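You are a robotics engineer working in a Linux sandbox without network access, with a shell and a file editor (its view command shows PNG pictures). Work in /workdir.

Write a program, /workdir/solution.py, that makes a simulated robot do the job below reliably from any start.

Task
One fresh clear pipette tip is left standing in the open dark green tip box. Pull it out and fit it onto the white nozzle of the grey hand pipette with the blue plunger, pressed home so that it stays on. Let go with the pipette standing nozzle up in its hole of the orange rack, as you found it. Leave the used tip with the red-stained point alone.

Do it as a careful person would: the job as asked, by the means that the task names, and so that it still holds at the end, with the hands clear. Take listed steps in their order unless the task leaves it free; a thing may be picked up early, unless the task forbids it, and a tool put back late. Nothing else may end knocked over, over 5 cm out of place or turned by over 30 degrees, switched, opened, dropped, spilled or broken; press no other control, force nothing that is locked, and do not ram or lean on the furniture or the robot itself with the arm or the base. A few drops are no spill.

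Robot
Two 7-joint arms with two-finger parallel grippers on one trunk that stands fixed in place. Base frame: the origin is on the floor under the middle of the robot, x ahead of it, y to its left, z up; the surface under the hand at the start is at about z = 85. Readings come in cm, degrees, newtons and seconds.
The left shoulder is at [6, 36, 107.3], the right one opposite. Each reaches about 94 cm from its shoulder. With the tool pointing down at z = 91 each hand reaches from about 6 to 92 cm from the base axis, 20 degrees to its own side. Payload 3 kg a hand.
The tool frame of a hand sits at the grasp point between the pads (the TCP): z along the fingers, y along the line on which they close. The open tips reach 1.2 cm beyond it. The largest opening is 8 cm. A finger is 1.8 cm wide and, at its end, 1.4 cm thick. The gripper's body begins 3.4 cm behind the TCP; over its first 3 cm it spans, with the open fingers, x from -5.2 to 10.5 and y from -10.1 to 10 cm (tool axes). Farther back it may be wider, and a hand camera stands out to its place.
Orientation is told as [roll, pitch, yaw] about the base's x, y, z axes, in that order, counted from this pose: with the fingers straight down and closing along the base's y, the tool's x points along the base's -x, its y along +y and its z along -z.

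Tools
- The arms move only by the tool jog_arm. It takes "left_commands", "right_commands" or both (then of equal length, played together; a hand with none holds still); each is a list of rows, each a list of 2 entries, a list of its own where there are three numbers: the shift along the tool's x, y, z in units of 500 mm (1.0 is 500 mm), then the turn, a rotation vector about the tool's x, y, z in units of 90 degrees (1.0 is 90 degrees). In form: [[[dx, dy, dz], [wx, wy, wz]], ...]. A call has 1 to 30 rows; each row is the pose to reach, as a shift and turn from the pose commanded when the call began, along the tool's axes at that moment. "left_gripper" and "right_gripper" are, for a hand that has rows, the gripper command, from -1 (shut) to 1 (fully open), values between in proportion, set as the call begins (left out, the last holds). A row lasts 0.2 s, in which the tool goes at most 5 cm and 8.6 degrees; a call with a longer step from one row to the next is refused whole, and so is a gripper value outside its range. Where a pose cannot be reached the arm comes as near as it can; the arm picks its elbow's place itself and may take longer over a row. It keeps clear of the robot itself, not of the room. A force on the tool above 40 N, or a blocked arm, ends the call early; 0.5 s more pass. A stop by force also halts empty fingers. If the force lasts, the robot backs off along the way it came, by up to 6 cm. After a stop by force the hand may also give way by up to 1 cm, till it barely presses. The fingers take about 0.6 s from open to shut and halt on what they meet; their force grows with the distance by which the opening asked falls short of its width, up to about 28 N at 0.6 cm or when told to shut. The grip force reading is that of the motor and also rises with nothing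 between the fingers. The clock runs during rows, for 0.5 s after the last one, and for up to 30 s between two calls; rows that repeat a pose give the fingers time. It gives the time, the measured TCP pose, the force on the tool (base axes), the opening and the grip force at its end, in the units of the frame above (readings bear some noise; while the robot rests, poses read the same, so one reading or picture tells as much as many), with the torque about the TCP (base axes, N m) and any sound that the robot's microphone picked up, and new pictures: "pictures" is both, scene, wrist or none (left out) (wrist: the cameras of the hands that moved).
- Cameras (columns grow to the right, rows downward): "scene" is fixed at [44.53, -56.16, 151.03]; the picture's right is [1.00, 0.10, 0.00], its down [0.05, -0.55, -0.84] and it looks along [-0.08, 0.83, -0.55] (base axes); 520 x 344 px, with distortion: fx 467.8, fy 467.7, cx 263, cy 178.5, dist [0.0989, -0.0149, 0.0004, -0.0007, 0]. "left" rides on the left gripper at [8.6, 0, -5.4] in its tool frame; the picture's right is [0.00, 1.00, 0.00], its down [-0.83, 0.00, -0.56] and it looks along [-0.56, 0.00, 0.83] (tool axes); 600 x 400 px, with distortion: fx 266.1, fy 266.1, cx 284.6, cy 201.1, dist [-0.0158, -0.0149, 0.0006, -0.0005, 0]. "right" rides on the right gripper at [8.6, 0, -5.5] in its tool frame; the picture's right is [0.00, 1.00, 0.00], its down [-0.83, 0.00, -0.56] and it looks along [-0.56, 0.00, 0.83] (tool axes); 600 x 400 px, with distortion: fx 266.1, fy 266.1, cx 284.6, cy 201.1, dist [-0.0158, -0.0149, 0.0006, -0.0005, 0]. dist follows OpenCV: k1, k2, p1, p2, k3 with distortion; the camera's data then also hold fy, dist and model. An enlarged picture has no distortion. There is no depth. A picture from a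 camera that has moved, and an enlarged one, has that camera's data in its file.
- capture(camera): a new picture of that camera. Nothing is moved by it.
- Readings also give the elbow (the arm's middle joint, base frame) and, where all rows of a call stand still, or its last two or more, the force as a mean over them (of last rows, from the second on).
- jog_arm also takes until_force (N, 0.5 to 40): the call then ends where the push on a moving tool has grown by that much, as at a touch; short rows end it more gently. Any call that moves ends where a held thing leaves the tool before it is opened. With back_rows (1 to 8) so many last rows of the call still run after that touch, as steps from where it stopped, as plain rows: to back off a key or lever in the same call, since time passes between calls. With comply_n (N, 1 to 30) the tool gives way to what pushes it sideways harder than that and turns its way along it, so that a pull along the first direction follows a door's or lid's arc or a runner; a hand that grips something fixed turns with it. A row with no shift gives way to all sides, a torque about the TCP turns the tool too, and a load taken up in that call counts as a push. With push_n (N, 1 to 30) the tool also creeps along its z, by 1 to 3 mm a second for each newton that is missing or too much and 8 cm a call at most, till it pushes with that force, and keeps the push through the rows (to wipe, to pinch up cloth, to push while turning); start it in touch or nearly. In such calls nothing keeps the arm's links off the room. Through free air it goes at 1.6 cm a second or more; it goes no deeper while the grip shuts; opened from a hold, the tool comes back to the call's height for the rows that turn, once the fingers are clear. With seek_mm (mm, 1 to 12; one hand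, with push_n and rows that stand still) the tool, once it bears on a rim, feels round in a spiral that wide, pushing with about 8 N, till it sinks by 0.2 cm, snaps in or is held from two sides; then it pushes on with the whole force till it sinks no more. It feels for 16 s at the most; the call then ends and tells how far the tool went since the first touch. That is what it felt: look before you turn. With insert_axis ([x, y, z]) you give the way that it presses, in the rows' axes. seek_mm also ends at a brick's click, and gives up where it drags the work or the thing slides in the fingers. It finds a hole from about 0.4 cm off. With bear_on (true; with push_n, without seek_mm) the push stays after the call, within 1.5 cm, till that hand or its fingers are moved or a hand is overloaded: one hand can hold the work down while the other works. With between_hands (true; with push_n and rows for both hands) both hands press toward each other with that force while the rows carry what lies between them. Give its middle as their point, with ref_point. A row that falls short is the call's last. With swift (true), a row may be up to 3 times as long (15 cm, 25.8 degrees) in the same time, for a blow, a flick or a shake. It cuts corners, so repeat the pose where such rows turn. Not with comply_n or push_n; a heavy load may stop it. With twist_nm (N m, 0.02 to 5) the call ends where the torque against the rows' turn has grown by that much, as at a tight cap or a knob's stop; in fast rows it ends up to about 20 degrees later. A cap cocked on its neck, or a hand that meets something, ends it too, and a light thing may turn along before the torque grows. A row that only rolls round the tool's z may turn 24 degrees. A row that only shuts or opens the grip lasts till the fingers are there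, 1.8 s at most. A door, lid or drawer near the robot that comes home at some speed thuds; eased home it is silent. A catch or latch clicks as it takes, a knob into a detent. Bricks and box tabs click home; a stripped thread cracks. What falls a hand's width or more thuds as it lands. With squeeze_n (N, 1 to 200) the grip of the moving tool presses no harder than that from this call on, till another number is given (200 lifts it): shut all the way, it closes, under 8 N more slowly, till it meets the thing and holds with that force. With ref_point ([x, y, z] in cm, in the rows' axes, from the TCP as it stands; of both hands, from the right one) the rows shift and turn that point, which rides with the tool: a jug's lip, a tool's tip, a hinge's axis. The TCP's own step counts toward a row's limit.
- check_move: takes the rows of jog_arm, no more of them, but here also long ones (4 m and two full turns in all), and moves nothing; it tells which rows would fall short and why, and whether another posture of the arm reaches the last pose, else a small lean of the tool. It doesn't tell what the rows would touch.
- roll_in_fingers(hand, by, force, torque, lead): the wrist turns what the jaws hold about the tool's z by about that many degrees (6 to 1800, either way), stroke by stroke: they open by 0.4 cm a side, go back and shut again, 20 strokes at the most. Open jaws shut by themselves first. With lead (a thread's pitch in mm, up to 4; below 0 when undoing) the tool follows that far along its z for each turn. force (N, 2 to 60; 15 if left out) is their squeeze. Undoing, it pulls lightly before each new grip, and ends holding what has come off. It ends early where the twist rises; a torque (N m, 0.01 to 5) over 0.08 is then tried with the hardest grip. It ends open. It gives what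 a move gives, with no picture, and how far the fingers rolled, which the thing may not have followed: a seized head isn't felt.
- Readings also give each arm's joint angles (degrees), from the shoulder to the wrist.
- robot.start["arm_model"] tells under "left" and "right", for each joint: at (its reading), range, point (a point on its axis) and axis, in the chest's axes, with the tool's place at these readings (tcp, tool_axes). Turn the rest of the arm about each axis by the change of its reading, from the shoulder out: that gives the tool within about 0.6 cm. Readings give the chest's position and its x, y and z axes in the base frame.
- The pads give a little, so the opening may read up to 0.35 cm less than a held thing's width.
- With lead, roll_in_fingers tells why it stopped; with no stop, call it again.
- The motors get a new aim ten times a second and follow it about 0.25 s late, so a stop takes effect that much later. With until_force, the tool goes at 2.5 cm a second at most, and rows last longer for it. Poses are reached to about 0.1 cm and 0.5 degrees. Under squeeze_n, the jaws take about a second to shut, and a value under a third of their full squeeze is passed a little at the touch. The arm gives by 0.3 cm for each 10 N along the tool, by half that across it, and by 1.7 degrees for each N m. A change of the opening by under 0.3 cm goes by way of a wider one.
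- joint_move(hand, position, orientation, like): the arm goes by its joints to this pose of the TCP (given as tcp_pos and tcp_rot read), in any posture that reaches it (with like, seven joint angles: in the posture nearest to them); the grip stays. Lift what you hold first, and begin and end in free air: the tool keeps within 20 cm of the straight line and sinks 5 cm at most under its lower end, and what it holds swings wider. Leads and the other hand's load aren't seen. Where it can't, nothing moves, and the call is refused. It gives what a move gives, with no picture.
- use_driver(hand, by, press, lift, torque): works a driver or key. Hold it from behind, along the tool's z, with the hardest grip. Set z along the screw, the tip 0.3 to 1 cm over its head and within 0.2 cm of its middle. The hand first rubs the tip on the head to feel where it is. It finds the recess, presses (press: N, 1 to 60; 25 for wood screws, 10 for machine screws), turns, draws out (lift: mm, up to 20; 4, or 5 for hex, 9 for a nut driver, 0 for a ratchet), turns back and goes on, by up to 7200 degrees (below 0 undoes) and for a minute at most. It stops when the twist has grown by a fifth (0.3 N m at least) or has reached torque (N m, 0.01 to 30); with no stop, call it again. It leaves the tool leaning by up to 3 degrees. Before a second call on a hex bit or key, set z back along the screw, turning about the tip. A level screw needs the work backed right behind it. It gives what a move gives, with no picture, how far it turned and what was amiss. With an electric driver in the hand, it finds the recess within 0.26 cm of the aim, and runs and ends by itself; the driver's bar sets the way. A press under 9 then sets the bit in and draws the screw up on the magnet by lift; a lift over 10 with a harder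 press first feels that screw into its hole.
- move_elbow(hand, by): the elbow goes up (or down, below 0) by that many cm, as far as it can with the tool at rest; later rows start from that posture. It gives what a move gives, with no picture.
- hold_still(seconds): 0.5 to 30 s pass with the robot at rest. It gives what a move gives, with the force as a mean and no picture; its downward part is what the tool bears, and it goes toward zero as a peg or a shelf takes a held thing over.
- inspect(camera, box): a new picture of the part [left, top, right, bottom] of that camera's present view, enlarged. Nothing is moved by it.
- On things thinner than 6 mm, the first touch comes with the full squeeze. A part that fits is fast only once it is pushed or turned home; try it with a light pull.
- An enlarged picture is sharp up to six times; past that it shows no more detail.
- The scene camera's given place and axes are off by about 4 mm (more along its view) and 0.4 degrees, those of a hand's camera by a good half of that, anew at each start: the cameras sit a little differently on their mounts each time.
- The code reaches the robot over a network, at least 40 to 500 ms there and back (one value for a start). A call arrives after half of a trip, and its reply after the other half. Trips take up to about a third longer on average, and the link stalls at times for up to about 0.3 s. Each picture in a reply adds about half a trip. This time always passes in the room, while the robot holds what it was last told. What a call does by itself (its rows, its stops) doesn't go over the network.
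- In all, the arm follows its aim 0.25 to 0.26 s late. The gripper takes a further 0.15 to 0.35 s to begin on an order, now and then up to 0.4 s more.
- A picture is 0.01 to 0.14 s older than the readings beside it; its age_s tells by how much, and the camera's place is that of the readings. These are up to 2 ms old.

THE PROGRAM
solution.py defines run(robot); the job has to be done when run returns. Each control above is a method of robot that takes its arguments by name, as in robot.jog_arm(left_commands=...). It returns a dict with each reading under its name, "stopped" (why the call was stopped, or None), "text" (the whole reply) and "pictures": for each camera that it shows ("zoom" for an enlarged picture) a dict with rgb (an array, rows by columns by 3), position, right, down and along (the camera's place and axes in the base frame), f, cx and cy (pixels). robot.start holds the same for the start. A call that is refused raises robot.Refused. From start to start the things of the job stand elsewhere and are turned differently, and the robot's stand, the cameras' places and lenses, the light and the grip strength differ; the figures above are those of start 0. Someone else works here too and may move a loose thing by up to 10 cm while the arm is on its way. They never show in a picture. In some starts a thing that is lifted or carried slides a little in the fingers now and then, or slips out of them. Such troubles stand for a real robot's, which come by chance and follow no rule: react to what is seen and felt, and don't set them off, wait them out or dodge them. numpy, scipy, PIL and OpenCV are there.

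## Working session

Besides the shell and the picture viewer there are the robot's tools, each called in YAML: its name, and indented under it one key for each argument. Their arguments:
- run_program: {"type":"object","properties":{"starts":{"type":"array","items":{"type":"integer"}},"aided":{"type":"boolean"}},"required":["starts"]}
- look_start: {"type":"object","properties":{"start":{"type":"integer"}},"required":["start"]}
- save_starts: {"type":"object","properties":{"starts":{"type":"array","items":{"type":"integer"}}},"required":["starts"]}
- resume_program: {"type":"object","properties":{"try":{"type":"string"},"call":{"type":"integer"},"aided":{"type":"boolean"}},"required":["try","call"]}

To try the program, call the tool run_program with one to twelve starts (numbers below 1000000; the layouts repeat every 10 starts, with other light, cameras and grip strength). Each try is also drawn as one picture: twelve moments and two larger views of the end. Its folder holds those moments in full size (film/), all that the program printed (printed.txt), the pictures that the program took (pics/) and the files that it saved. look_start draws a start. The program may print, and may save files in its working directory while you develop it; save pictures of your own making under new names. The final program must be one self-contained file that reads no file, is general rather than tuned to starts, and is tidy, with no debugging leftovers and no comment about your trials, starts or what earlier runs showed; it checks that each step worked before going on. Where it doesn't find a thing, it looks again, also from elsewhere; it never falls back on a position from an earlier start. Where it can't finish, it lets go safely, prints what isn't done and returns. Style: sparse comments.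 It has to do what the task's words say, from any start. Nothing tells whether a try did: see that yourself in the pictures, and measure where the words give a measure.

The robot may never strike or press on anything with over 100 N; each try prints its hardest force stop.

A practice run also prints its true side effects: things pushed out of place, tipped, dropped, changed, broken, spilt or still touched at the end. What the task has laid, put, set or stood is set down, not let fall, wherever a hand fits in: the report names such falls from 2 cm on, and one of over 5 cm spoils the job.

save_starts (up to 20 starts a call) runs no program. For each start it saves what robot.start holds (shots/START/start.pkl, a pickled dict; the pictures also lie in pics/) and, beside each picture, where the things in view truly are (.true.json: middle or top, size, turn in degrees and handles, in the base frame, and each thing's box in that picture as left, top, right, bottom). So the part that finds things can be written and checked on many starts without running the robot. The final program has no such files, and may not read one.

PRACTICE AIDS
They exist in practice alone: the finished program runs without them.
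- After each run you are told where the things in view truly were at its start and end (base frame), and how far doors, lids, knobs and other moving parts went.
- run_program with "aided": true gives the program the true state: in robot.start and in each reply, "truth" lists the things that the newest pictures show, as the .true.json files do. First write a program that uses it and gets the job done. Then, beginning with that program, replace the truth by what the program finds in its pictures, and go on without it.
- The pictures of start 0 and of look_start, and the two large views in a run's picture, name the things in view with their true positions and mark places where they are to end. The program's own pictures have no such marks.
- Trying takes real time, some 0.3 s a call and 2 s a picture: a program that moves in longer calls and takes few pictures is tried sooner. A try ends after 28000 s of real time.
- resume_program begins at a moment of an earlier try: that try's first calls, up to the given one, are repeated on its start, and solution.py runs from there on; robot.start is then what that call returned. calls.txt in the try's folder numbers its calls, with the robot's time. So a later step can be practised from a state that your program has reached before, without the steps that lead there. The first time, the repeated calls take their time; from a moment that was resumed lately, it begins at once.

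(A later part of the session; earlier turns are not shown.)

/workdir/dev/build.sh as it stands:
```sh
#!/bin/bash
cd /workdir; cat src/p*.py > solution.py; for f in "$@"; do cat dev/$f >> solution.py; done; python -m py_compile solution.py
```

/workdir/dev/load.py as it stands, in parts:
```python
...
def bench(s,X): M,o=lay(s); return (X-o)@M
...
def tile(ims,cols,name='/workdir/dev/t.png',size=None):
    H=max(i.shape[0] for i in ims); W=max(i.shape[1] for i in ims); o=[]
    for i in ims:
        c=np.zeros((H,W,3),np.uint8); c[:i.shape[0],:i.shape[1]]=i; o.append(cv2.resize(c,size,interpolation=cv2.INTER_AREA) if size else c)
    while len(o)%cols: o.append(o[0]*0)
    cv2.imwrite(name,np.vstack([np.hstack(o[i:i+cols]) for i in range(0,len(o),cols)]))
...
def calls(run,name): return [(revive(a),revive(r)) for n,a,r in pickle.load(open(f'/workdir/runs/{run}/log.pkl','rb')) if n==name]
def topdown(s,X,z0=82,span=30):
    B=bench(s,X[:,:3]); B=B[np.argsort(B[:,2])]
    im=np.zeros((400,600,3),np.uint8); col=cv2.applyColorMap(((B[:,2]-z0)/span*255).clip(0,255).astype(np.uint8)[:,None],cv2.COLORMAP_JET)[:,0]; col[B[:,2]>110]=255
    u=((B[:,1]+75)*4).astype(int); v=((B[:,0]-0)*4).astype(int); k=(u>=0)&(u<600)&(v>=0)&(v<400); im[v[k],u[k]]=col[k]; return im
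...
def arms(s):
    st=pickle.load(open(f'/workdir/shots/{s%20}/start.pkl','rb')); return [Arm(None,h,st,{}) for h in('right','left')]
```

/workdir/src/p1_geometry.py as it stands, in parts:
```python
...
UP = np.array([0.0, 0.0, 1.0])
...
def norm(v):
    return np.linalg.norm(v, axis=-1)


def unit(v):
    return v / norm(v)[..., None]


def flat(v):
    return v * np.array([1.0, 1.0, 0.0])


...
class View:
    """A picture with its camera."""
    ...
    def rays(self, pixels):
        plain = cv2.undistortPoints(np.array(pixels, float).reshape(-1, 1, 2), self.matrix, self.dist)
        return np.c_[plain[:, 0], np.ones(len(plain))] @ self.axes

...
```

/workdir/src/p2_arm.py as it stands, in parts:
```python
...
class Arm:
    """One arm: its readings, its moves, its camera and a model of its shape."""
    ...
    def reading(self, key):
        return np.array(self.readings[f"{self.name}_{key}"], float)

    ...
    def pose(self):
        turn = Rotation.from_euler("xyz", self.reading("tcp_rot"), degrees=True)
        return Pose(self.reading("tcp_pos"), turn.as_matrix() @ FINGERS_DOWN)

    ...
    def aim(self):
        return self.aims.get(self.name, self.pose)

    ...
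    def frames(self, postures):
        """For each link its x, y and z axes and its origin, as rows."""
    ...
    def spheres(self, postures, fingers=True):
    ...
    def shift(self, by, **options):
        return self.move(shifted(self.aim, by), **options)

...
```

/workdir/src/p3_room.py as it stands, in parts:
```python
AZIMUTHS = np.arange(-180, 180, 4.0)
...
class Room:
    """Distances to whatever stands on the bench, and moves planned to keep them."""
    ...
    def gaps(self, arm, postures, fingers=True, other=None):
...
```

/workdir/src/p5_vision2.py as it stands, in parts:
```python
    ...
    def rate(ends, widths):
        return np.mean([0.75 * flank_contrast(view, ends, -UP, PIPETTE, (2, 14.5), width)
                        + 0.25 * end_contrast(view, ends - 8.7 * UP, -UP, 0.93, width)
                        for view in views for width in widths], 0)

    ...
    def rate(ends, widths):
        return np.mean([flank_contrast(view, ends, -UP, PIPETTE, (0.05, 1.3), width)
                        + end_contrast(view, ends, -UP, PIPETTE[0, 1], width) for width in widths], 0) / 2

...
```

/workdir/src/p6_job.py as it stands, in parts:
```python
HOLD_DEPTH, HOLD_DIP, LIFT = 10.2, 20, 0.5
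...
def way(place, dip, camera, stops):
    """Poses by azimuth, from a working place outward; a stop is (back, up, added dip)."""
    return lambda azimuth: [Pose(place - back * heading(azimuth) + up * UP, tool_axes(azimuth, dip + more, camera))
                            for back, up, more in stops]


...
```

```bash
cd /workdir; cat > dev/t_c.py <<'E'
exec(open('/workdir/dev/load.py').read())
import json,re
for s in (7,8):
    fs=sorted(glob.glob(f'/workdir/runs/018_start{s}/pics/*right.json'))
    L=[(int(l.split()[0]),np.array(eval(re.search(r'right (\[.*?\])',l).group(1)))) for l in open(f'/workdir/runs/018_start{s}/notes.txt') if re.match(r'\d+ [\d.]+ \w+ right',l)]
    P=np.array([p for _,p in L])
    (v0,p0,w0),c=calls(f'018_start{s}','camera_correction')[0]
    print('start',(p0.place-v0.place)@v0.axes.T, v0.axes@p0.axes)
    rel=(p0.place-v0.place)@v0.axes.T
    for f in fs:
        d=json.load(open(f)); A=np.array([d[k] for k in('right','down','along')]); C=np.array(d['position'])
        i=norm(P-(C+rel@A)).argmin(); print(f[-14:],L[i][0],P[i],(P[i]-C)@A.T,'base diff',P[i]-(C+rel@A))
E
python dev/t_c.py
```

```text
start [-0.13  4.04  9.4 ] [[-0.    1.    0.  ]
 [-0.83  0.   -0.56]
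 [-0.56 -0.    0.83]]
000_right.json 29 [ 56.8  -10.68 133.1 ] [2.71 7.09 4.07] base diff [-0.48  2.84  6.12]
005_right.json 3 [ 34.59 -28.83 134.76] [-0.14  3.99  9.35] base diff [-0.06 -0.03 -0.01]
007_right.json 5 [ 34.89 -34.79 132.89] [-0.15  3.97  9.38] base diff [-0.05 -0.04 -0.04]
010_right.json 7 [ 32.65 -37.24 128.8 ] [-0.14  3.98  9.32] base diff [-0.09 -0.04 -0.  ]
012_right.json 9 [ 29.82 -30.71 127.98] [-0.14  3.96  9.34] base diff [-0.09 -0.04 -0.03]
014_right.json 11 [ 30.78 -25.51 131.28] [-0.11  4.    9.35] base diff [-0.07 -0.01 -0.  ]
017_right.json 13 [ 32.64 -31.61 131.25] [-0.13  3.97  9.37] base diff [-0.06 -0.03 -0.05]
039_right.json 31 [ 58.57  -0.83 129.74] [0.01 3.89 9.29] base diff [-0.05 -0.22 -0.01]
042_right.json 33 [ 63.89  -0.72 128.4 ] [-0.01  3.9   9.28] base diff [-0.04 -0.22  0.  ]
044_right.json 35 [ 67.18  -3.5  125.11] [-0.01  3.89  9.28] base diff [-0.04 -0.22 -0.01]
046_right.json 37 [ 60.63  -6.88 124.36] [0.01 3.86 9.26] base diff [-0.04 -0.27 -0.01]
049_right.json 39 [ 55.24  -5.61 126.92] [0.01 3.89 9.29] base diff [-0.06 -0.22 -0.01]
051_right.json 41 [ 61.18  -3.25 126.92] [0.01 3.89 9.28] base diff [-0.06 -0.23 -0.  ]
062_right.json 49 [ 62.54  13.27 108.54] [-0.07  3.99  9.22] base diff [-0.05 -0.19 -0.01]
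119_right.json 96 [ 46.09  -1.51 107.94] [-0.   4.1  9.2] base diff [ 0.2  -0.13 -0.03]
124_right.json 101 [ 46.08  -1.5  107.65] [0.01 4.08 9.21] base diff [ 0.21 -0.12 -0.01]
153_right.json 122 [ 46.91  -3.15 105.71] [0.01 4.08 9.2 ] base diff [ 0.22 -0.12 -0.01]
start [-0.14  3.96  9.36] [[-0.    1.    0.  ]
 [-0.83  0.   -0.56]
 [-0.56 -0.    0.83]]
000_right.json 28 [ 44.89 -30.46 133.51] [2.81 9.65 3.09] base diff [1.19 2.95 8.38]
005_right.json 3 [ 34.59 -29.02 134.77] [-0.11  3.94  9.31] base diff [-0.06  0.01  0.02]
007_right.json 5 [ 34.82 -34.9  132.95] [-0.14  3.93  9.28] base diff [-0.08 -0.03  0.02]
010_right.json 7 [ 32.48 -37.09 128.91] [-0.1   3.94  9.29] base diff [-0.08  0.01  0.02]
012_right.json 9 [ 29.64 -30.42 127.84] [-0.09  3.9   9.29] base diff [-0.1   0.02 -0.01]
014_right.json 11 [ 30.65 -25.57 131.3 ] [-0.11  3.91  9.25] base diff [-0.13 -0.01  0.02]
017_right.json 13 [ 32.84 -31.56 131.5 ] [-0.11  3.91  9.28] base diff [-0.1 -0.   0. ]
039_right.json 31 [ 72.75 -32.03 130.08] [-0.06  3.92  9.28] base diff [-0.11 -0.01  0.03]
042_right.json 33 [ 75.44 -37.16 128.11] [-0.07  3.9   9.27] base diff [-0.12 -0.03  0.03]
044_right.json 35 [ 74.06 -41.13 125.01] [0.   3.91 9.3 ] base diff [-0.15  0.04  0.01]
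046_right.json 37 [ 68.24 -37.09 124.17] [-0.04  3.9   9.28] base diff [-0.14 -0.    0.01]
049_right.json 39 [ 66.89 -31.7  126.9 ] [-0.03  3.9   9.3 ] base diff [-0.14  0.01  0.01]
051_right.json 41 [ 71.55 -36.04 126.77] [-0.04  3.92  9.28] base diff [-0.12  0.01  0.03]
062_right.json 49 [ 88.58 -27.61 108.32] [-0.03  4.03  9.22] base diff [-0.16 -0.01  0.09]
115_right.json 92 [ 66.86 -26.67 108.18] [0.01 4.1  9.19] base diff [ 0.08 -0.23 -0.11]
120_right.json 96 [ 66.84 -26.53 107.95] [-0.02  3.95  9.18] base diff [ 0.06 -0.2   0.04]
150_right.json 118 [ 66.17 -28.39 106.11] [0.02 4.08 9.18] base diff [ 0.09 -0.23 -0.09]
```

```bash
cd /workdir; cat dev/t_plan.py; cat > dev/t_c.py <<'E'
exec(open('/workdir/dev/load.py').read())
for s in (11,1,8):
    a,_=calls(f'018_start{s}','room__init__')[-1]; room=Room(a[1],a[2]); R,L=arms(s); noz=calls(f'018_start{s}','pipette_guess')[-1][1]
    fit = way(noz, -25, 1, [(0, -0.5, 0), (2, 0, 0), (0, 2.5, 0), (4, 12, 0)])
    hold = way(noz - HOLD_DEPTH * UP, HOLD_DIP, -1, [(0.2, 0, 0), (5, 0, 0), (6, 7, 0)])
    c,q=room.rate(R,fit); c2,q2=room.rate(L,hold); print(s)
    for i in np.nonzero(c<1000)[0][::2]: j=(i+45)%90; print(' ',AZIMUTHS[i],round(c[i],1),q[i,0].round().astype(int),round(c2[j],1),q2[j,0].round().astype(int))
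E
python dev/t_c.py
```

```text
exec(open('/workdir/dev/load.py').read())
for run in sys.argv[1:]:
    s=int(run.split('start')[1]); R=calls(run,'room__init__'); room=Room(*R[-1][0][1:]); A=arms(s); off=45*(s%10 in(2,5,8))
    M=world(s,[62.22,22.98,95.6]); N=world(s,[46,-1.6,105.9])
    for name,w,a,rg in (('fit',way(N,-25,1,[(0,-.7,0),(0,3,0),(5,3,0)]),A[0],(60,140)),('hold',way(N-10.2*UP,20,-1,[(0,0,0),(5,0,0),(6,7,0)]),A[1],(-100,-30))):
        t=time.time(); c,q=room.rate(a,w); print(s,name,time.time()-t)
        for z,k,p in zip(AZIMUTHS+off,c,q):
            if rg[0]<=z<=rg[1] and k<1000: print('  ',z,round(k,1),p[0].round().astype(int).tolist(),room.gaps(a,p,False).min(1),trueclear(s,a,p,('noz','pip'),2))
11
  -56.0 9.6 [ 78  35 -15 110 -76 122 -42] 3610.9 [  71   96 -108   35   57  150  117]
  -48.0 6.7 [ 73  31  -9 116 -83 120 -38] 3752.6 [ 63  89 -92  28  56 150 117]
  -40.0 5.3 [ 68  27  -2 122 -90 118 -35] 3797.7 [-115  -75  127   36   35  150 -197]
  -32.0 4.8 [ 62  23   4 128 -97 117 -32] 3220.8 [  43   64   -8   43   16  143 -171]
  -24.0 4.7 [  56   20    9  133 -104  115  -30] 3093.7 [  35   59    4   51   16  137 -160]
  -16.0 4.8 [  52   17   12  139 -112  112  -27] 2746.6 [  33   55    3   59   23  132 -156]
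  -8.0 5.2 [  49   14   14  144 -119  108  -24] 2366.4 [  36   51   -6   66   32  128 -155]
  0.0 5.5 [-39 -61  99 144 -98  53  -3] 12.7 [  62   61  -53   70   62  140 -166]
  8.0 5.9 [ -38  -67   98  146 -107   49   10] 1012.4 [  64   59  -56   77   67  137 -163]
  16.0 6.4 [ -37  -71   98  147 -117   49   23] 10.6 [  68   59  -62   85   74  136 -160]
  24.0 7.0 [ -38  -73   98  149 -126   52   36] 8.1 [  73   60  -66   92   81  135 -157]
  32.0 8.2 [ -39  -75  100  151 -133   58   47] 8.8 [  76   59  -70   99   87  134 -154]
  40.0 10.2 [ -40  -79  102  152 -137   65   58] 7.6 [  80   59  -72  107   93  131 -150]
  48.0 8.9 [-58  65  80 152 136  66 -42] 10.9 [  84   58  -75  113   99  128 -147]
  56.0 7.2 [-60  70  81 150 128  56 -36] 3038.5 [  87   52  -74  120  100  120 -144]
  64.0 6.9 [-61  71  82 148 119  50 -25] 3174.9 [  89   44  -73  126  101  109 -142]
  72.0 7.8 [-61  67  82 146 109  49 -12] 3442.6 [ -83  -51  100  132  113  111 -137]
  80.0 9.2 [-59  59  80 144 101  55   1] 3471.6 [-52  70  81 142   8  11 -96]
  88.0 9.0 [-54  44  74 142  98  70  13] 3675.4 [-51  72  81 146   5  -1 -92]
  96.0 9.0 [-10  18  28 139 106 101  24] 3108.6 [-49  72  80 149   3 -13 -87]
  108.0 7.4 [-10  23  27 131  94 104  29] 2068.0 [ -57  -47   94  148  142   76 -125]
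  116.0 5.1 [ -9  27  26 126  88 107  33] 2029.9 [ -55  -31   96  147  146   59 -135]
  124.0 6.5 [-11  31  28 120  81 109  37] 2017.0 [ -53  -26   97  146  155   48 -141]
1
  -80.0 12.1 [ 88  52 -35  90 -56 127 -57] 3158.6 [ 96  91 -88  68  26 125 107]
  -72.0 4.5 [ 85  46 -28  97 -63 125 -51] 3215.6 [  70    6  -28  148  162   57 -207]
  -64.0 3.8 [ 82  40 -21 103 -69 123 -46] 3402.5 [  87    6  -43  137  162   24 -195]
  -56.0 3.6 [ 78  35 -15 109 -76 121 -42] 3616.3 [  70   95 -107   34   57  150  117]
  -48.0 3.5 [ 73  31  -9 116 -83 120 -38] 3757.4 [ 62  89 -92  28  58 150 117]
  -40.0 3.4 [ 68  27  -2 122 -90 118 -35] 3872.3 [ 60  86 -86  28  61 150 117]
  -32.0 3.4 [ 62  23   4 128 -97 117 -32] 3298.3 [  43   64   -9   42   16  144 -172]
  -24.0 3.5 [  56   20   10  133 -105  115  -30] 3117.0 [  35   60    4   50   16  138 -160]
  -16.0 3.6 [  52   17   12  139 -112  111  -27] 2727.4 [  18   59   29   59    9  129 -145]
  -8.0 4.0 [  49   14   14  143 -119  108  -24] 1149.7 [  19   53   20   67   19  123 -145]
  0.0 4.4 [-39 -61  99 143 -98  53  -3] 8.6 [  43   49  -20   72   43  127 -156]
  8.0 4.7 [ -38  -67   98  145 -108   49   10] 1009.9 [  48   47  -28   79   51  124 -155]
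  16.0 5.2 [ -38  -71   98  147 -117   49   23] 8.6 [  53   45  -35   86   58  122 -154]
  24.0 5.9 [ -38  -73   98  149 -126   52   36] 6.7 [  58   44  -42   93   65  120 -152]
  32.0 7.2 [ -39  -76  100  151 -133   58   47] 7.9 [  64   43  -48  100   72  117 -151]
  40.0 9.2 [ -41  -80  102  152 -137   65   58] 5.5 [  68   41  -53  107   78  114 -149]
  48.0 8.2 [-57  62  80 153 137  68 -40] 5.3 [  74   41  -59  113   85  112 -147]
  56.0 6.6 [-60  68  81 150 128  57 -34] 2020.5 [  82   44  -67  119   94  112 -145]
  64.0 6.5 [-61  69  82 147 119  50 -25] 3126.4 [  86   39  -68  125   97  104 -143]
  72.0 8.1 [-61  66  82 146 109  49 -12] 3331.8 [  88   32  -67  131  100   94 -141]
  108.0 8.8 [-11  24  27 131  94 104  29] 5.6 [ -61  -29   97  146  136   65 -136]
  116.0 6.1 [ -9  27  26 126  88 107  33] 4.9 [  26    4   13  143  143   41 -160]
8
  -120.0 13.4 [ 40  74 -32  50 -64 138 -77] 3965.4 [ 50  69  20  46  88 -31 -45]
  -112.0 6.1 [ 44  66 -31  63 -64 131 -69] 3874.5 [ 27  81  78  44  88 -31  -9]
  -104.0 5.1 [ 47  60 -30  74 -66 124 -63] 3823.9 [ 26  77  75  48  80 -31  10]
  -96.0 4.8 [ 48  54 -27  83 -71 119 -57] 3718.5 [-115  -95   87   28 -162   90 -207]
  -88.0 4.6 [ 49  49 -25  91 -76 114 -52] 3480.5 [  68   96  -58   29  100  -31 -156]
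  -80.0 4.5 [ 48  43 -22  98 -82 111 -47] 3610.8 [  78   69  -50   62  162   16 -207]
  -72.0 4.4 [ 46  38 -18 105 -89 109 -42] 3217.8 [  57   55  -18   73  162   40 -207]
  -64.0 4.3 [ 42  34 -14 111 -97 106 -38] 3511.7 [-109  -81  151   47   88  -31  -94]
  -56.0 4.3 [  39   30  -11  117 -104  104  -34] 3345.1 [-114  -88  148   31   99  -31 -137]
  -48.0 4.2 [  36   26   -8  123 -112  102  -30] 3302.2 [-111  -78  154   45   90  -30  -99]
  -40.0 4.2 [  34   23   -8  128 -120   99  -26] 3247.8 [-115  -83  160   29  100  -31 -108]
  -32.0 4.3 [  34   21  -10  132 -128   96  -21] 3206.0 [-112  -76  158   48   83  -31  -58]
  -24.0 4.5 [  41   19  -19  135 -135   92  -16] 3221.2 [-111  -76  156   48   85  -30  -26]
  -16.0 5.0 [ -86  -62  103  133 -121   55   17] 3450.8 [  77   97 -124   51  -83  -31  -66]
  -8.0 5.1 [ -86  -64  103  135 -130   58   28] 3419.8 [  72   95 -122   36  -97  -31  -38]
  0.0 5.6 [ -86  -70  102  136 -136   60   41] 3564.3 [  73   94 -109   44  -88  -31  -22]
  8.0 6.8 [ -86  -77  102  137 -140   64   54] 3754.0 [ 58  97  89  28 144  91 117]
  16.0 6.6 [-74  61  76 137 141  67 -37] 3822.5 [-115  -83   52   28  129   92  117]
  24.0 7.3 [-75  59  75 136 133  62 -27] 3964.1 [-115  -88   57   28  155   92  117]
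  32.0 9.0 [-75  57  75 134 125  60 -16] 3854.9 [  30   89 -125   28 -162  107 -106]
  48.0 8.6 [-35  23  29 132 125  90  17] 3354.9 [  34   90 -123   28 -162   98  -97]
  56.0 8.5 [-32  25  25 128 117  93  23] 3396.9 [ 36  93 -94  28 162  93 -93]
  64.0 6.7 [-32  28  23 123 109  96  27] 3257.0 [-115  -88  109   32  143   93  -98]
  72.0 6.2 [-31  31  22 118 102  99  32] 3.4 [ 21  78  44  38  31  57 -96]
```

```bash
cd /workdir; cat > dev/t_c.py <<'E'
exec(open('/workdir/dev/load.py').read())
ims=[]
for s in (11,1,6,8):
    a,_=calls(f'018_start{s}','room__init__')[-1]; room=Room(a[1],a[2]); R,L=arms(s)
    ims.append(topdown(s,a[1]))
    if s==8: continue
    for q in ([25,4,14,143,142,41,-160],[26,-14,10,152,132,38,-146]):
        g=room.gaps(L,np.array(q,float),False); C,r=L.spheres(np.array(q,float),False); i=g.argsort()[:3]; print(s,g[i],C[i].round(),r[i])
for q in ([-13,-44,50,123,-67,42,-18],[-15,-49,55,129,-81,41,-9],[-6,-40,52,129,-88,52,-8],[-22,-69,74,153,-136,39,24],[32,-54,13,132,66,47,-77]):
    A=R if q[0]<0 else L
    C,r=A.spheres(np.array(q,float),False); d=norm(C[:,:2])-r; i=d.argmin(); print(q,d[i],C[i],A.frames(np.array(q,float))[[3,4,6],3].round().tolist())
tile(ims,2)
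E
python dev/t_c.py
```

```text
11 [-1.46  1.6   1.87] [[ 43.  14. 113.]
 [ 41.  17. 118.]
 [ 46.  11. 100.]] [5.  3.4 3. ]
11 [-1.07 -0.52 -0.38] [[ 44.  17. 107.]
 [ 46.  14. 106.]
 [ 48.  16. 106.]] [3.  3.  1.7]
1 [2.07 2.19 3.28] [[ 42.   6.  89.]
 [ 44.   2. 101.]
 [ 43.   3.  98.]] [2.2 2.  2.3]
1 [4.02 4.43 5.99] [[ 44.  17. 107.]
 [ 39.  19. 121.]
 [ 48.  16. 106.]] [3.  5.  1.7]
6 [2.1  2.2  3.28] [[ 42.   6.  89.]
 [ 44.   2. 101.]
 [ 43.   3.  98.]] [2.2 2.  2.3]
6 [4.26 4.76 5.99] [[ 44.  17. 107.]
 [ 39.  19. 121.]
 [ 48.  16. 106.]] [3.  5.  1.7]
[-13, -44, 50, 123, -67, 42, -18] 8.958884544519075 [  2.49 -14.34 140.41] [[-10.0, -26.0, 134.0], [22.0, -4.0, 140.0], [44.0, -1.0, 141.0]]
[-15, -49, 55, 129, -81, 41, -9] 6.84345373364317 [  0.89 -12.41 136.8 ] [[-12.0, -24.0, 132.0], [21.0, -3.0, 135.0], [43.0, 0.0, 137.0]]
[-6, -40, 52, 129, -88, 52, -8] 9.549144222881598 [  2.75 -14.9  138.88] [[-10.0, -28.0, 135.0], [21.0, -3.0, 135.0], [43.0, -0.0, 137.0]]
[-22, -69, 74, 153, -136, 39, 24] 3.5794941778705898 [ -1.53  -9.05 120.66] [[-18.0, -18.0, 121.0], [20.0, -7.0, 116.0], [42.0, -3.0, 117.0]]
[32, -54, 13, 132, 66, 47, -77] 14.146202932907807 [ 15.14   4.66 145.13] [[-13.0, 45.0, 132.0], [13.0, 20.0, 148.0], [24.0, 1.0, 147.0]]
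```

View /workdir/dev/t.png

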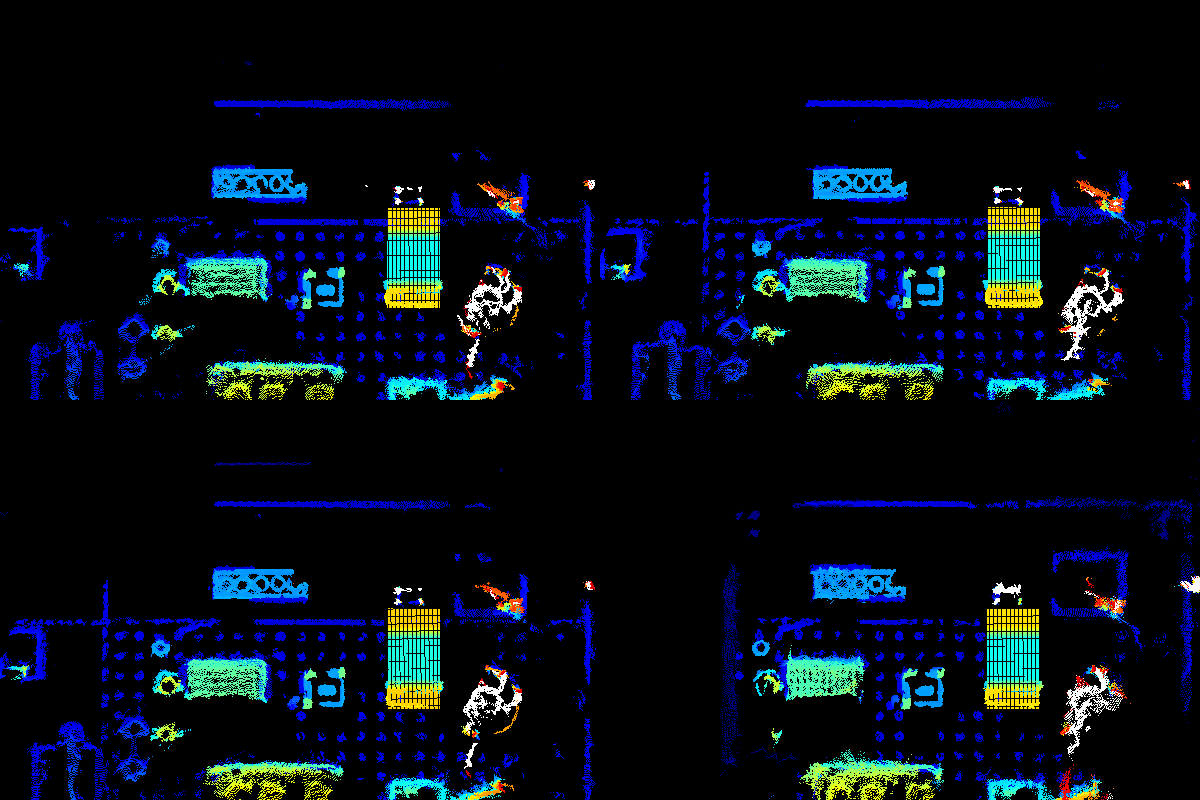

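View /workdir/runs/018_start11/film.png

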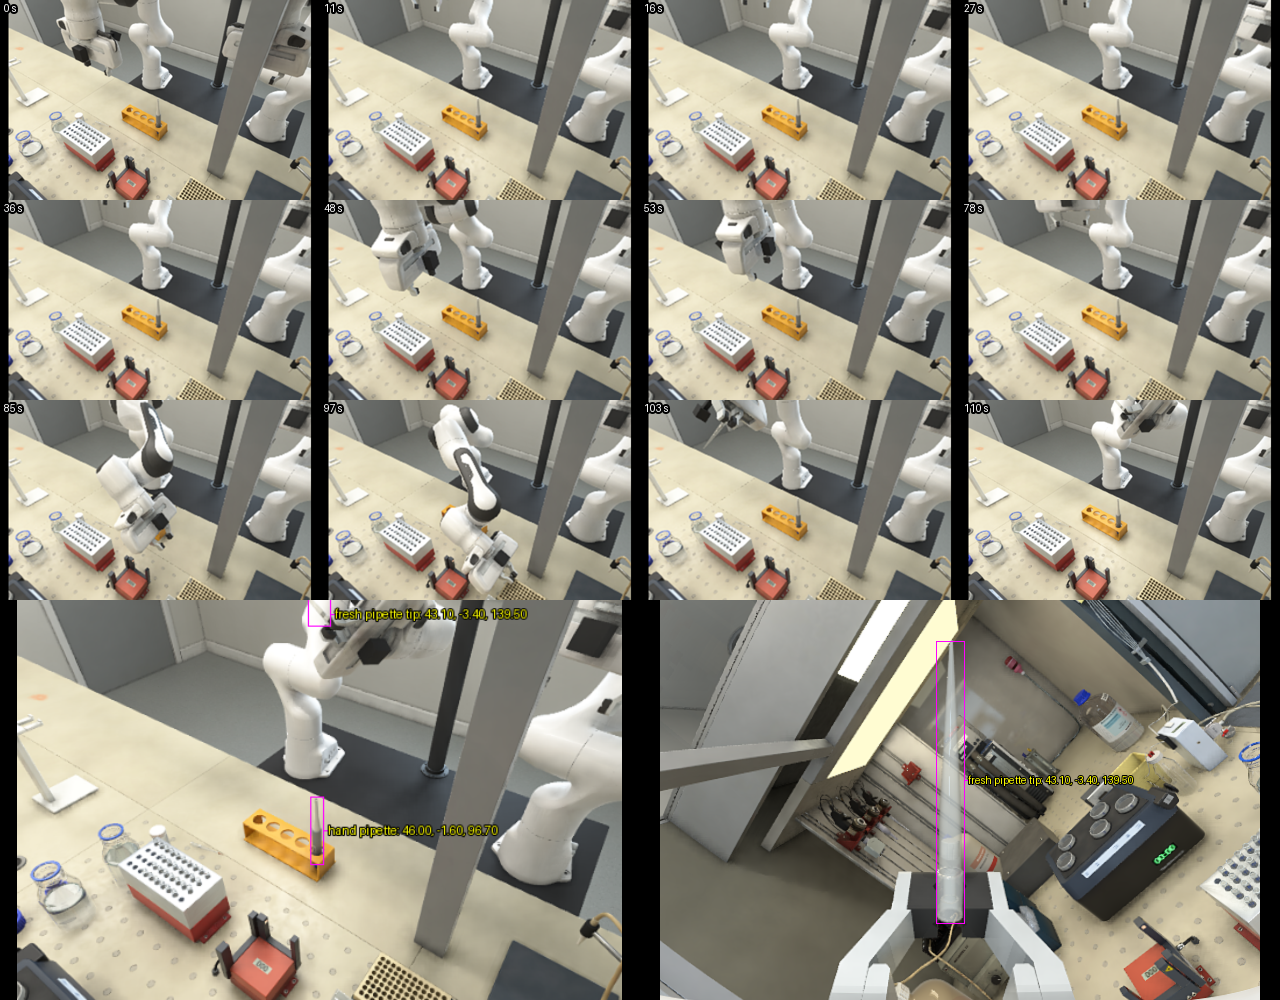

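```bash
cd /workdir; cat > dev/t_c.py <<'E'
exec(open('/workdir/dev/load.py').read())
R,L=arms(11); T=R.frames(np.array([-6,-40,52,129,-88,52,-8.]))[6]; A=T[:3].T
v=View(dict(rgb=np.zeros((400,600,3)),position=T[3]+A@[8.6,0,-5.5],right=A@[0,1,0],down=A@[-.83,0,-.56],along=A@[-.56,0,.83],f=266,cx=284.6,cy=201))
r=v.rays([165,150])[0]; print(v.place+r*(24.2-v.place[1])/r[1])
from scipy.sparse.csgraph import connected_components
for s in (1,6,7,8,9,10,11,12,13,14):
    a,_=calls(f'018_start{s}','room__init__')[-1]; X=bench(s,a[1]); X=X[(X[:,2]>88)&(X[:,0]<85)&(abs(X[:,1])<50)&(X[:,0]>10)]
    t=cKDTree(X); n,l=connected_components(t.sparse_distance_matrix(t,2.0)); c=np.bincount(l)
    print(s,[(int(c[i]),X[l==i].mean(0).round().astype(int).tolist()) for i in range(n) if c[i]<150])
E
python dev/t_c.py
```

```text
[113.98  24.2  171.43]
1 [(85, [50, 30, 90]), (26, [73, -28, 89]), (9, [81, 41, 89]), (1, [78, 40, 102]), (17, [69, 50, 107]), (1, [84, 46, 103]), (3, [84, 50, 103]), (37, [75, -40, 92]), (1, [73, -9, 98]), (1, [46, -2, 106])]
6 [(77, [50, 30, 90]), (3, [71, -30, 88]), (31, [73, -28, 89]), (4, [81, -40, 88]), (3, [83, -38, 88]), (10, [83, 49, 104]), (1, [46, -2, 106])]
7 [(97, [50, 30, 90]), (68, [68, 48, 89]), (26, [69, 49, 113]), (11, [74, -28, 89]), (3, [80, -41, 88]), (116, [51, 49, 100]), (1, [76, 50, 114]), (1, [46, -2, 106])]
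8 [(66, [50, 30, 89]), (128, [47, 24, 101]), (9, [75, -10, 88]), (1, [46, -2, 106])]
9 [(84, [50, 30, 90]), (45, [69, 49, 113]), (27, [73, -28, 89]), (17, [51, 50, 98]), (19, [81, 41, 89]), (3, [76, 50, 114]), (1, [46, -2, 106])]
10 [(1, [70, 22, 90]), (73, [50, 30, 90]), (82, [68, 48, 90]), (140, [50, 30, 108]), (6, [70, -31, 88]), (26, [73, -28, 89]), (29, [51, 49, 102]), (38, [69, 50, 99]), (1, [46, -2, 106])]
11 [(83, [50, 30, 90]), (75, [68, 49, 90]), (23, [51, 50, 101]), (114, [68, 49, 101]), (1, [69, 50, 106]), (6, [82, 49, 103]), (31, [75, -39, 91]), (19, [47, 17, 127]), (1, [46, -2, 106])]
12 [(2, [70, 22, 88]), (62, [50, 30, 90]), (1, [78, 40, 103]), (32, [75, -9, 89]), (1, [46, -2, 106])]
13 [(1, [67, 21, 92]), (7, [75, 24, 94]), (92, [51, 30, 90]), (2, [80, -42, 88]), (3, [83, -38, 88]), (25, [81, 40, 89]), (25, [75, -39, 92]), (1, [46, -2, 106])]
14 [(75, [50, 30, 90]), (31, [73, -28, 89]), (10, [80, -42, 88]), (1, [83, -37, 88]), (24, [51, 50, 102]), (18, [82, 41, 89]), (2, [81, 40, 92]), (1, [46, -1, 106])]
```

```bash
cd /workdir; sed -n '85,96p' runs/018_start7/calls.txt; cat > dev/x2.py <<'E'


def resumed(robot):
    st=dict(robot.start); st.setdefault('arm_model',{'right':{'point':[[6,-36,0]]},'left':{'point':[[6,36,0]]}})
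    st['pictures']={h:robot.capture(camera=h)['pictures'][h] for h in('right','left')}
    return st
def run(robot):
    np.set_printoptions(precision=2,suppress=True,linewidth=250)
    global camera_correction
    camera_correction=lambda *a:np.zeros(3)
    st=resumed(robot); a=Arm(robot,'right',st,{})
    r=robot.inspect(camera='right',box=[260,200,330,400]); print(r['pictures']['zoom']['rgb'].shape,r['pictures']['zoom']['f'],'right_tcp_pos' in r)
    ac=a.pose.axes[:,1]; fw=unit(flat(a.pose.axes[:,2])); B=np.array([ac,fw,UP]); p0=a.pose.place
    f=open('notes.txt','w')
    def go(d,**k):
        a.shift(np.array(d)@B,**k); print(d,B@(a.aim.place-p0),B@(a.pose.place-a.aim.place),file=f)
    for i in range(5): go([0,0,-.2],step=.1,rest=2)
    for i in range(6): go([.05,0,0],step=.1,rest=2)
    for i in range(10): go([-.05,0,0],step=.1,rest=2)
    for i in range(3): go([0,0,0],rest=10)
    for d in(.15,-.1,.1,.1,-.2,.05):
        go([d,0,0],step=.1,rest=2); go([0,0,0],rest=8); go([0,0,0],rest=20)
    f.close()
E
bash dev/build.sh x2.py
```

```text
85 140.8 s joint_move
86 141.0 s capture
87 143.5 s jog_arm
88 143.8 s capture
89 146.0 s jog_arm
90 147.9 s jog_arm
91 149.4 s jog_arm
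92 151.6 s jog_arm
93 153.0 s jog_arm
94 155.3 s jog_arm
95 157.1 s jog_arm
96 158.9 s jog_arm
```

resume_program:
  try: "018_start7"
  call: 94

```text
start 7: the program ran to its end; ended at 251 s after 45 calls; force stops 0; side effects: hand pipette is still touched; tip box tip6 is still touched; picture: runs/019_start7/film.png
truly, at the start (base frame, cm): hand pipette middle [46.0, -1.6, 96.7], turned -90.0 degrees; glass vial middle [67.0, -13.2, 94.3], turned -73.0 degrees; glass vial middle [67.0, -14.8, 94.3], turned -86.0 degrees; glass vial middle [67.0, -11.5, 94.3], turned -110.0 degrees; glass vial middle [67.0, -19.6, 94.3], turned -75.0 degrees; glass vial middle [69.1, -13.2, 94.3], turned -70.0 degrees; glass vial middle [69.1, -14.8, 94.3], turned -83.0 degrees; glass vial middle [69.1, -16.4, 94.3], turned -96.0 degrees; glass vial middle [67.0, -21.3, 94.3], turned -88.0 degrees; glass vial middle [69.1, -18.0, 94.3], turned -109.0 degrees; glass vial middle [69.1, -19.6, 94.3], turned -72.0 degrees; glass vial middle [71.1, -13.2, 94.3], turned -67.0 degrees; glass vial middle [71.1, -14.8, 94.3], turned -80.0 degrees; glass vial middle [71.1, -11.5, 94.3], turned -104.0 degrees; glass vial middle [71.1, -16.4, 94.3], turned -93.0 degrees; glass vial middle [67.0, -24.5, 94.3], turned -64.0 degrees
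truly, at the end (base frame, cm): hand pipette middle [46.1, -1.5, 97.1], turned -90.0 degrees; fresh pipette tip middle [46.2, -1.8, 112.6], turned -62.0 degrees; tube rack middle [46.0, -10.0, 87.7], turned -90.0 degrees; glass vial middle [67.0, -11.5, 94.3], turned -110.0 degrees; glass vial middle [67.0, -13.2, 94.3], turned -73.0 degrees; glass vial middle [67.0, -14.8, 94.3], turned -86.0 degrees; glass vial middle [69.1, -11.5, 94.3], turned -107.0 degrees; glass vial middle [67.0, -16.4, 94.3], turned -99.0 degrees; glass vial middle [69.1, -13.2, 94.3], turned -70.0 degrees; glass vial middle [69.1, -14.8, 94.3], turned -83.0 degrees; glass vial middle [71.1, -11.5, 94.3], turned -104.0 degrees; glass vial middle [69.1, -16.4, 94.3], turned -96.0 degrees; glass vial middle [71.1, -13.2, 94.3], turned -67.0 degrees; glass vial middle [71.1, -14.8, 94.3], turned -80.0 degrees; glass vial middle [67.0, -21.3, 94.3], turned -88.0 degrees; glass vial middle [71.1, -16.4, 94.3], turned -93.0 degrees
truly, parts that move: tip box lid turns from 0 (shut) to 115 (open) degrees: 110 at the start, 110 to 110.2 on the way, 110.2 at the end
(396, 600, 3) 519.3 False
```

```bash
cd /workdir; cat runs/019_start7/notes.txt
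```

```text
[0, 0, -0.2] [ 0.   0.  -0.2] [-0.11 -0.1   0.09]
[0, 0, -0.2] [ 0.   0.  -0.4] [-0.03 -0.06  0.01]
[0, 0, -0.2] [ 0.   0.  -0.6] [-0.12 -0.03  0.05]
[0, 0, -0.2] [ 0.   0.  -0.8] [ 0.   -0.04  0.07]
[0, 0, -0.2] [ 0.  0. -1.] [-0.11 -0.05 -0.01]
[0.05, 0, 0] [ 0.05  0.   -1.  ] [-0.07 -0.04  0.01]
[0.05, 0, 0] [ 0.1  0.  -1. ] [-0.11 -0.04  0.01]
[0.05, 0, 0] [ 0.15  0.   -1.  ] [-0.08 -0.07 -0.03]
[0.05, 0, 0] [ 0.2  0.  -1. ] [-0.13 -0.07 -0.02]
[0.05, 0, 0] [ 0.25  0.   -1.  ] [-0.07 -0.02  0.05]
[0.05, 0, 0] [ 0.3  0.  -1. ] [-0.07 -0.02  0.06]
[-0.05, 0, 0] [ 0.25  0.   -1.  ] [-0.11 -0.01  0.07]
[-0.05, 0, 0] [ 0.2  0.  -1. ] [-0.06 -0.01  0.06]
[-0.05, 0, 0] [ 0.15  0.   -1.  ] [-0.01 -0.01  0.06]
[-0.05, 0, 0] [ 0.1  0.  -1. ] [-0.06 -0.03  0.08]
[-0.05, 0, 0] [ 0.05  0.   -1.  ] [-0.01 -0.03  0.08]
[-0.05, 0, 0] [ 0.  0. -1.] [-0.1  -0.1   0.05]
[-0.05, 0, 0] [-0.05 -0.   -1.  ] [-0.1  -0.06  0.05]
[-0.05, 0, 0] [-0.1 -0.  -1. ] [-0.12 -0.05  0.06]
[-0.05, 0, 0] [-0.15 -0.   -1.  ] [-0.07 -0.04  0.06]
[-0.05, 0, 0] [-0.2 -0.  -1. ] [-0.02 -0.05  0.05]
[0, 0, 0] [-0.2 -0.  -1. ] [-0.02 -0.04  0.06]
[0, 0, 0] [-0.2 -0.  -1. ] [-0.02 -0.04  0.05]
[0, 0, 0] [-0.2 -0.  -1. ] [-0.01 -0.05  0.05]
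[0.15, 0, 0] [-0.05 -0.   -1.  ] [-0.17 -0.05  0.05]
[0, 0, 0] [-0.05 -0.   -1.  ] [-0.17 -0.04  0.05]
[0, 0, 0] [-0.05 -0.   -1.  ] [-0.17 -0.04  0.05]
[-0.1, 0, 0] [-0.15 -0.   -1.  ] [-0.07 -0.05  0.05]
[0, 0, 0] [-0.15 -0.   -1.  ] [-0.07 -0.04  0.05]
[0, 0, 0] [-0.15 -0.   -1.  ] [-0.07 -0.04  0.05]
[0.1, 0, 0] [-0.05 -0.   -1.  ] [-0.06 -0.06  0.06]
[0, 0, 0] [-0.05 -0.   -1.  ] [-0.06 -0.06  0.06]
[0, 0, 0] [-0.05 -0.   -1.  ] [-0.06 -0.06  0.06]
[0.1, 0, 0] [ 0.05  0.   -1.  ] [-0.12 -0.02  0.06]
[0, 0, 0] [ 0.05  0.   -1.  ] [-0.12 -0.02  0.06]
[0, 0, 0] [ 0.05  0.   -1.  ] [-0.12 -0.02  0.06]
[-0.2, 0, 0] [-0.15 -0.   -1.  ] [-0.05 -0.04  0.06]
[0, 0, 0] [-0.15 -0.   -1.  ] [-0.05 -0.05  0.06]
[0, 0, 0] [-0.15 -0.   -1.  ] [-0.05 -0.05  0.06]
[0.05, 0, 0] [-0.1 -0.  -1. ] [ 0.01 -0.06  0.03]
[0, 0, 0] [-0.1 -0.  -1. ] [ 0.01 -0.07  0.04]
[0, 0, 0] [-0.1 -0.  -1. ] [ 0.   -0.06  0.03]
```

```bash
cd /workdir; grep -E "^1(0[5-9]|1|2)[0-9]? " runs/018_start7/notes.txt | sed -E 's/w ([0-9.]+) \[.*\]/w \1/' | tail -22; python - <<'E'
s=open('/workdir/dev/x2.py').read()
s=s[:s.index("    r=robot.inspect")]+'''    f=open('notes.txt','w'); print('right_tcp_pos' in robot.capture(camera='right'),file=f)
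    for i in range(22):
        try: r=a.shift(.1*UP,step=.08,rest=6)
        except Trouble as t: print(t,file=f)
        print(a.pose.place,a.reading('force'),np.array(r['left_force']),[l for l in r['text'].split('\\n') if 'heard' in l],file=f)
    f.close()
'''
open('/workdir/dev/x3.py','w').write(s)
E
bash dev/build.sh x3.py
```

```text
106 168.9 jog_a right [46.04, -1.46, 106.72] F [0.8, -0.8, 0.9] w 0.85  
107 170.7 jog_a right [45.97, -1.46, 106.62] F [0.2, 0.1, 5.1] w 0.85  
108 172.5 jog_a right [45.98, -1.44, 106.42] F [1.1, 2.3, -0.1] w 0.85  
109 174.3 jog_a right [46.0, -1.42, 106.26] F [0.3, 0.9, 1.8] w 0.85  
110 176.1 jog_a right [45.94, -1.42, 106.19] F [1.9, 0.7, 3.7] w 0.85  
111 177.8 jog_a right [45.96, -1.41, 106.02] F [1.1, 0.2, 4.4] w 0.85  
112 179.6 jog_a right [45.96, -1.4, 105.94] F [1.5, -0.2, 5.2] w 0.85  
113 181.4 jog_a right [45.99, -1.44, 105.7] F [1.4, 0.3, 4.3] w 0.85   heard: snap
114 183.2 jog_a right [45.99, -1.46, 105.62] F [0.0, 1.4, 5.6] w 0.85  
115 185.0 jog_a right [46.0, -1.41, 105.53] F [1.6, 0.0, 6.6] w 0.85  
116 186.7 jog_a right [45.96, -1.42, 105.42] F [1.0, -0.2, 9.2] w 0.85  
117 188.4 jog_a right [45.98, -1.4, 105.47] F [-0.2, -0.9, 7.9] w 0.85  
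118 190.3 jog_a right [45.98, -1.4, 105.53] F [1.0, -0.6, 6.3] w 0.85  
119 192.1 jog_a right [45.98, -1.4, 105.58] F [0.0, -0.1, 3.2] w 0.85  
120 193.9 jog_a right [45.99, -1.4, 105.67] F [0.1, -0.1, -1.3] w 0.85  
121 195.9 jog_a right [45.99, -1.4, 105.67] F [0.4, -0.3, 0.6] w 4.97  
122 197.5 jog_a right [46.91, -3.15, 105.71] F [-0.1, 0.0, 0.7] w 4.97  
123 199.4 jog_a left [46.01, -1.37, 95.53] F [0.0, -0.7, 1.1] w 1.99  
124 201.4 jog_a left [46.01, -1.37, 95.52] F [0.3, 0.0, -0.2] w 6.01  
125 203.3 jog_a left [43.85, 3.0, 95.53] F [0.7, -0.5, -0.5] w 6.01  
126 205.5 jog_a left [43.56, 3.55, 102.58] F [0.5, -0.4, -0.3] w 6.01  
129 209.9 jog_a right [47.73, -5.45, 117.9] F [-0.6, -0.2, -0.7] w 4.97  
```

resume_program:
  try: "018_start7"
  call: 116

```text
start 7: the program ran to its end; ended at 240 s after 25 calls; force stops 0; side effects: hand pipette is still touched; tip box tip6 is still touched; picture: runs/020_start7/film.png
truly, at the start (base frame, cm): hand pipette middle [46.0, -1.6, 96.7], turned -90.0 degrees; glass vial middle [67.0, -13.2, 94.3], turned -73.0 degrees; glass vial middle [67.0, -14.8, 94.3], turned -86.0 degrees; glass vial middle [67.0, -11.5, 94.3], turned -110.0 degrees; glass vial middle [67.0, -19.6, 94.3], turned -75.0 degrees; glass vial middle [69.1, -13.2, 94.3], turned -70.0 degrees; glass vial middle [69.1, -14.8, 94.3], turned -83.0 degrees; glass vial middle [69.1, -16.4, 94.3], turned -96.0 degrees; glass vial middle [67.0, -21.3, 94.3], turned -88.0 degrees; glass vial middle [69.1, -18.0, 94.3], turned -109.0 degrees; glass vial middle [69.1, -19.6, 94.3], turned -72.0 degrees; glass vial middle [71.1, -13.2, 94.3], turned -67.0 degrees; glass vial middle [71.1, -14.8, 94.3], turned -80.0 degrees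; glass vial middle [71.1, -11.5, 94.3], turned -104.0 degrees; glass vial middle [71.1, -16.4, 94.3], turned -93.0 degrees; glass vial middle [67.0, -24.5, 94.3], turned -64.0 degrees
truly, at the end (base frame, cm): hand pipette middle [46.1, -1.5, 97.1], turned -90.0 degrees; fresh pipette tip middle [46.1, -1.7, 111.7], turned -61.0 degrees; tube rack middle [46.0, -10.0, 87.7], turned -90.0 degrees; glass vial middle [67.0, -11.5, 94.3], turned -110.0 degrees; glass vial middle [67.0, -13.2, 94.3], turned -73.0 degrees; glass vial middle [67.0, -14.8, 94.3], turned -86.0 degrees; glass vial middle [69.1, -11.5, 94.3], turned -107.0 degrees; glass vial middle [67.0, -16.4, 94.3], turned -99.0 degrees; glass vial middle [69.1, -13.2, 94.3], turned -70.0 degrees; glass vial middle [69.1, -14.8, 94.3], turned -83.0 degrees; glass vial middle [67.0, -18.0, 94.3], turned -62.0 degrees; glass vial middle [71.1, -11.5, 94.3], turned -104.0 degrees; glass vial middle [69.1, -16.4, 94.3], turned -96.0 degrees; glass vial middle [71.1, -13.2, 94.3], turned -67.0 degrees; glass vial middle [71.1, -14.8, 94.3], turned -80.0 degrees; glass vial middle [71.1, -16.4, 94.3], turned -93.0 degrees
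```

```bash
cd /workdir; cat runs/020_start7/notes.txt
```

```text
False
[ 45.96  -1.41 105.49] [ 0.5 -0.6  9.6] [ -0.2   1.3 -10.7] []
[ 45.99  -1.39 105.54] [ 0.2 -0.7  5.2] [-0.8  0.9 -5. ] []
[ 46.    -1.39 105.54] [ 0.4 -1.1  4.8] [-0.6  0.3 -6.5] []
[ 46.    -1.41 105.61] [ 0.4 -0.4  1.1] [-0.2  0.4 -1.9] []
[ 46.    -1.41 105.61] [-0.1 -1.3  0.9] [-0.3  0.5 -1.6] []
[ 45.98  -1.45 105.73] [ 0.3  0.3 -3.8] [-0.6  0.2  1.6] []
[ 45.99  -1.45 105.76] [-0.8 -0.1 -4.4] [ 0.2 -1.1  2.9] []
[ 45.99  -1.43 105.86] [ 0.   1.1 -4.8] [ 0.8 -1.2  3.3] []
[ 45.92  -1.47 106.04] [ 1.7  1.1 -4.5] [-2.2 -1.   3.8] []
[ 45.99  -1.44 106.24] [1.9 0.3 0.4] [-0.9  0.5 -3.1] ['heard: pop']
[ 45.98  -1.44 106.34] [ 1.6 -0.3  0.4] [-0.3 -0.4 -1.2] []
[ 45.98  -1.44 106.34] [0.4 0.  0.5] [-1.4 -0.5 -0.8] []
[ 45.97  -1.44 106.42] [ 0.5  0.2 -0.4] [ 0.3 -0.4 -0.4] []
[ 45.98  -1.44 106.54] [-0.5 -0.4 -0.3] [-0.7 -0.8 -1.2] []
[ 45.97  -1.42 106.63] [ 0.5 -0.9 -0.4] [ 0.1 -0.2 -0.8] []
[ 45.98  -1.49 106.79] [-0.8  1.   0.7] [ 0.3 -0.2 -0.7] []
[ 45.99  -1.49 106.84] [-0.2 -0.3  0. ] [ 0.2  0.2 -0.2] []
[ 45.98  -1.47 106.95] [-0.2  0.4  0.4] [-0.5  0.3 -1.3] []
[ 46.    -1.47 107.04] [ 0.3 -0.2 -0.3] [-1.   0.1 -1.2] []
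[ 45.99  -1.46 107.14] [ 0.3 -0.3  0.2] [0.1 1.  0. ] []
[ 45.99  -1.46 107.14] [-0.7  0.7  0.2] [ 0.4 -0.4 -0.7] []
[ 46.    -1.52 107.31] [ 0.3 -0.5 -0.7] [-0.6 -0.2 -0.3] []
```

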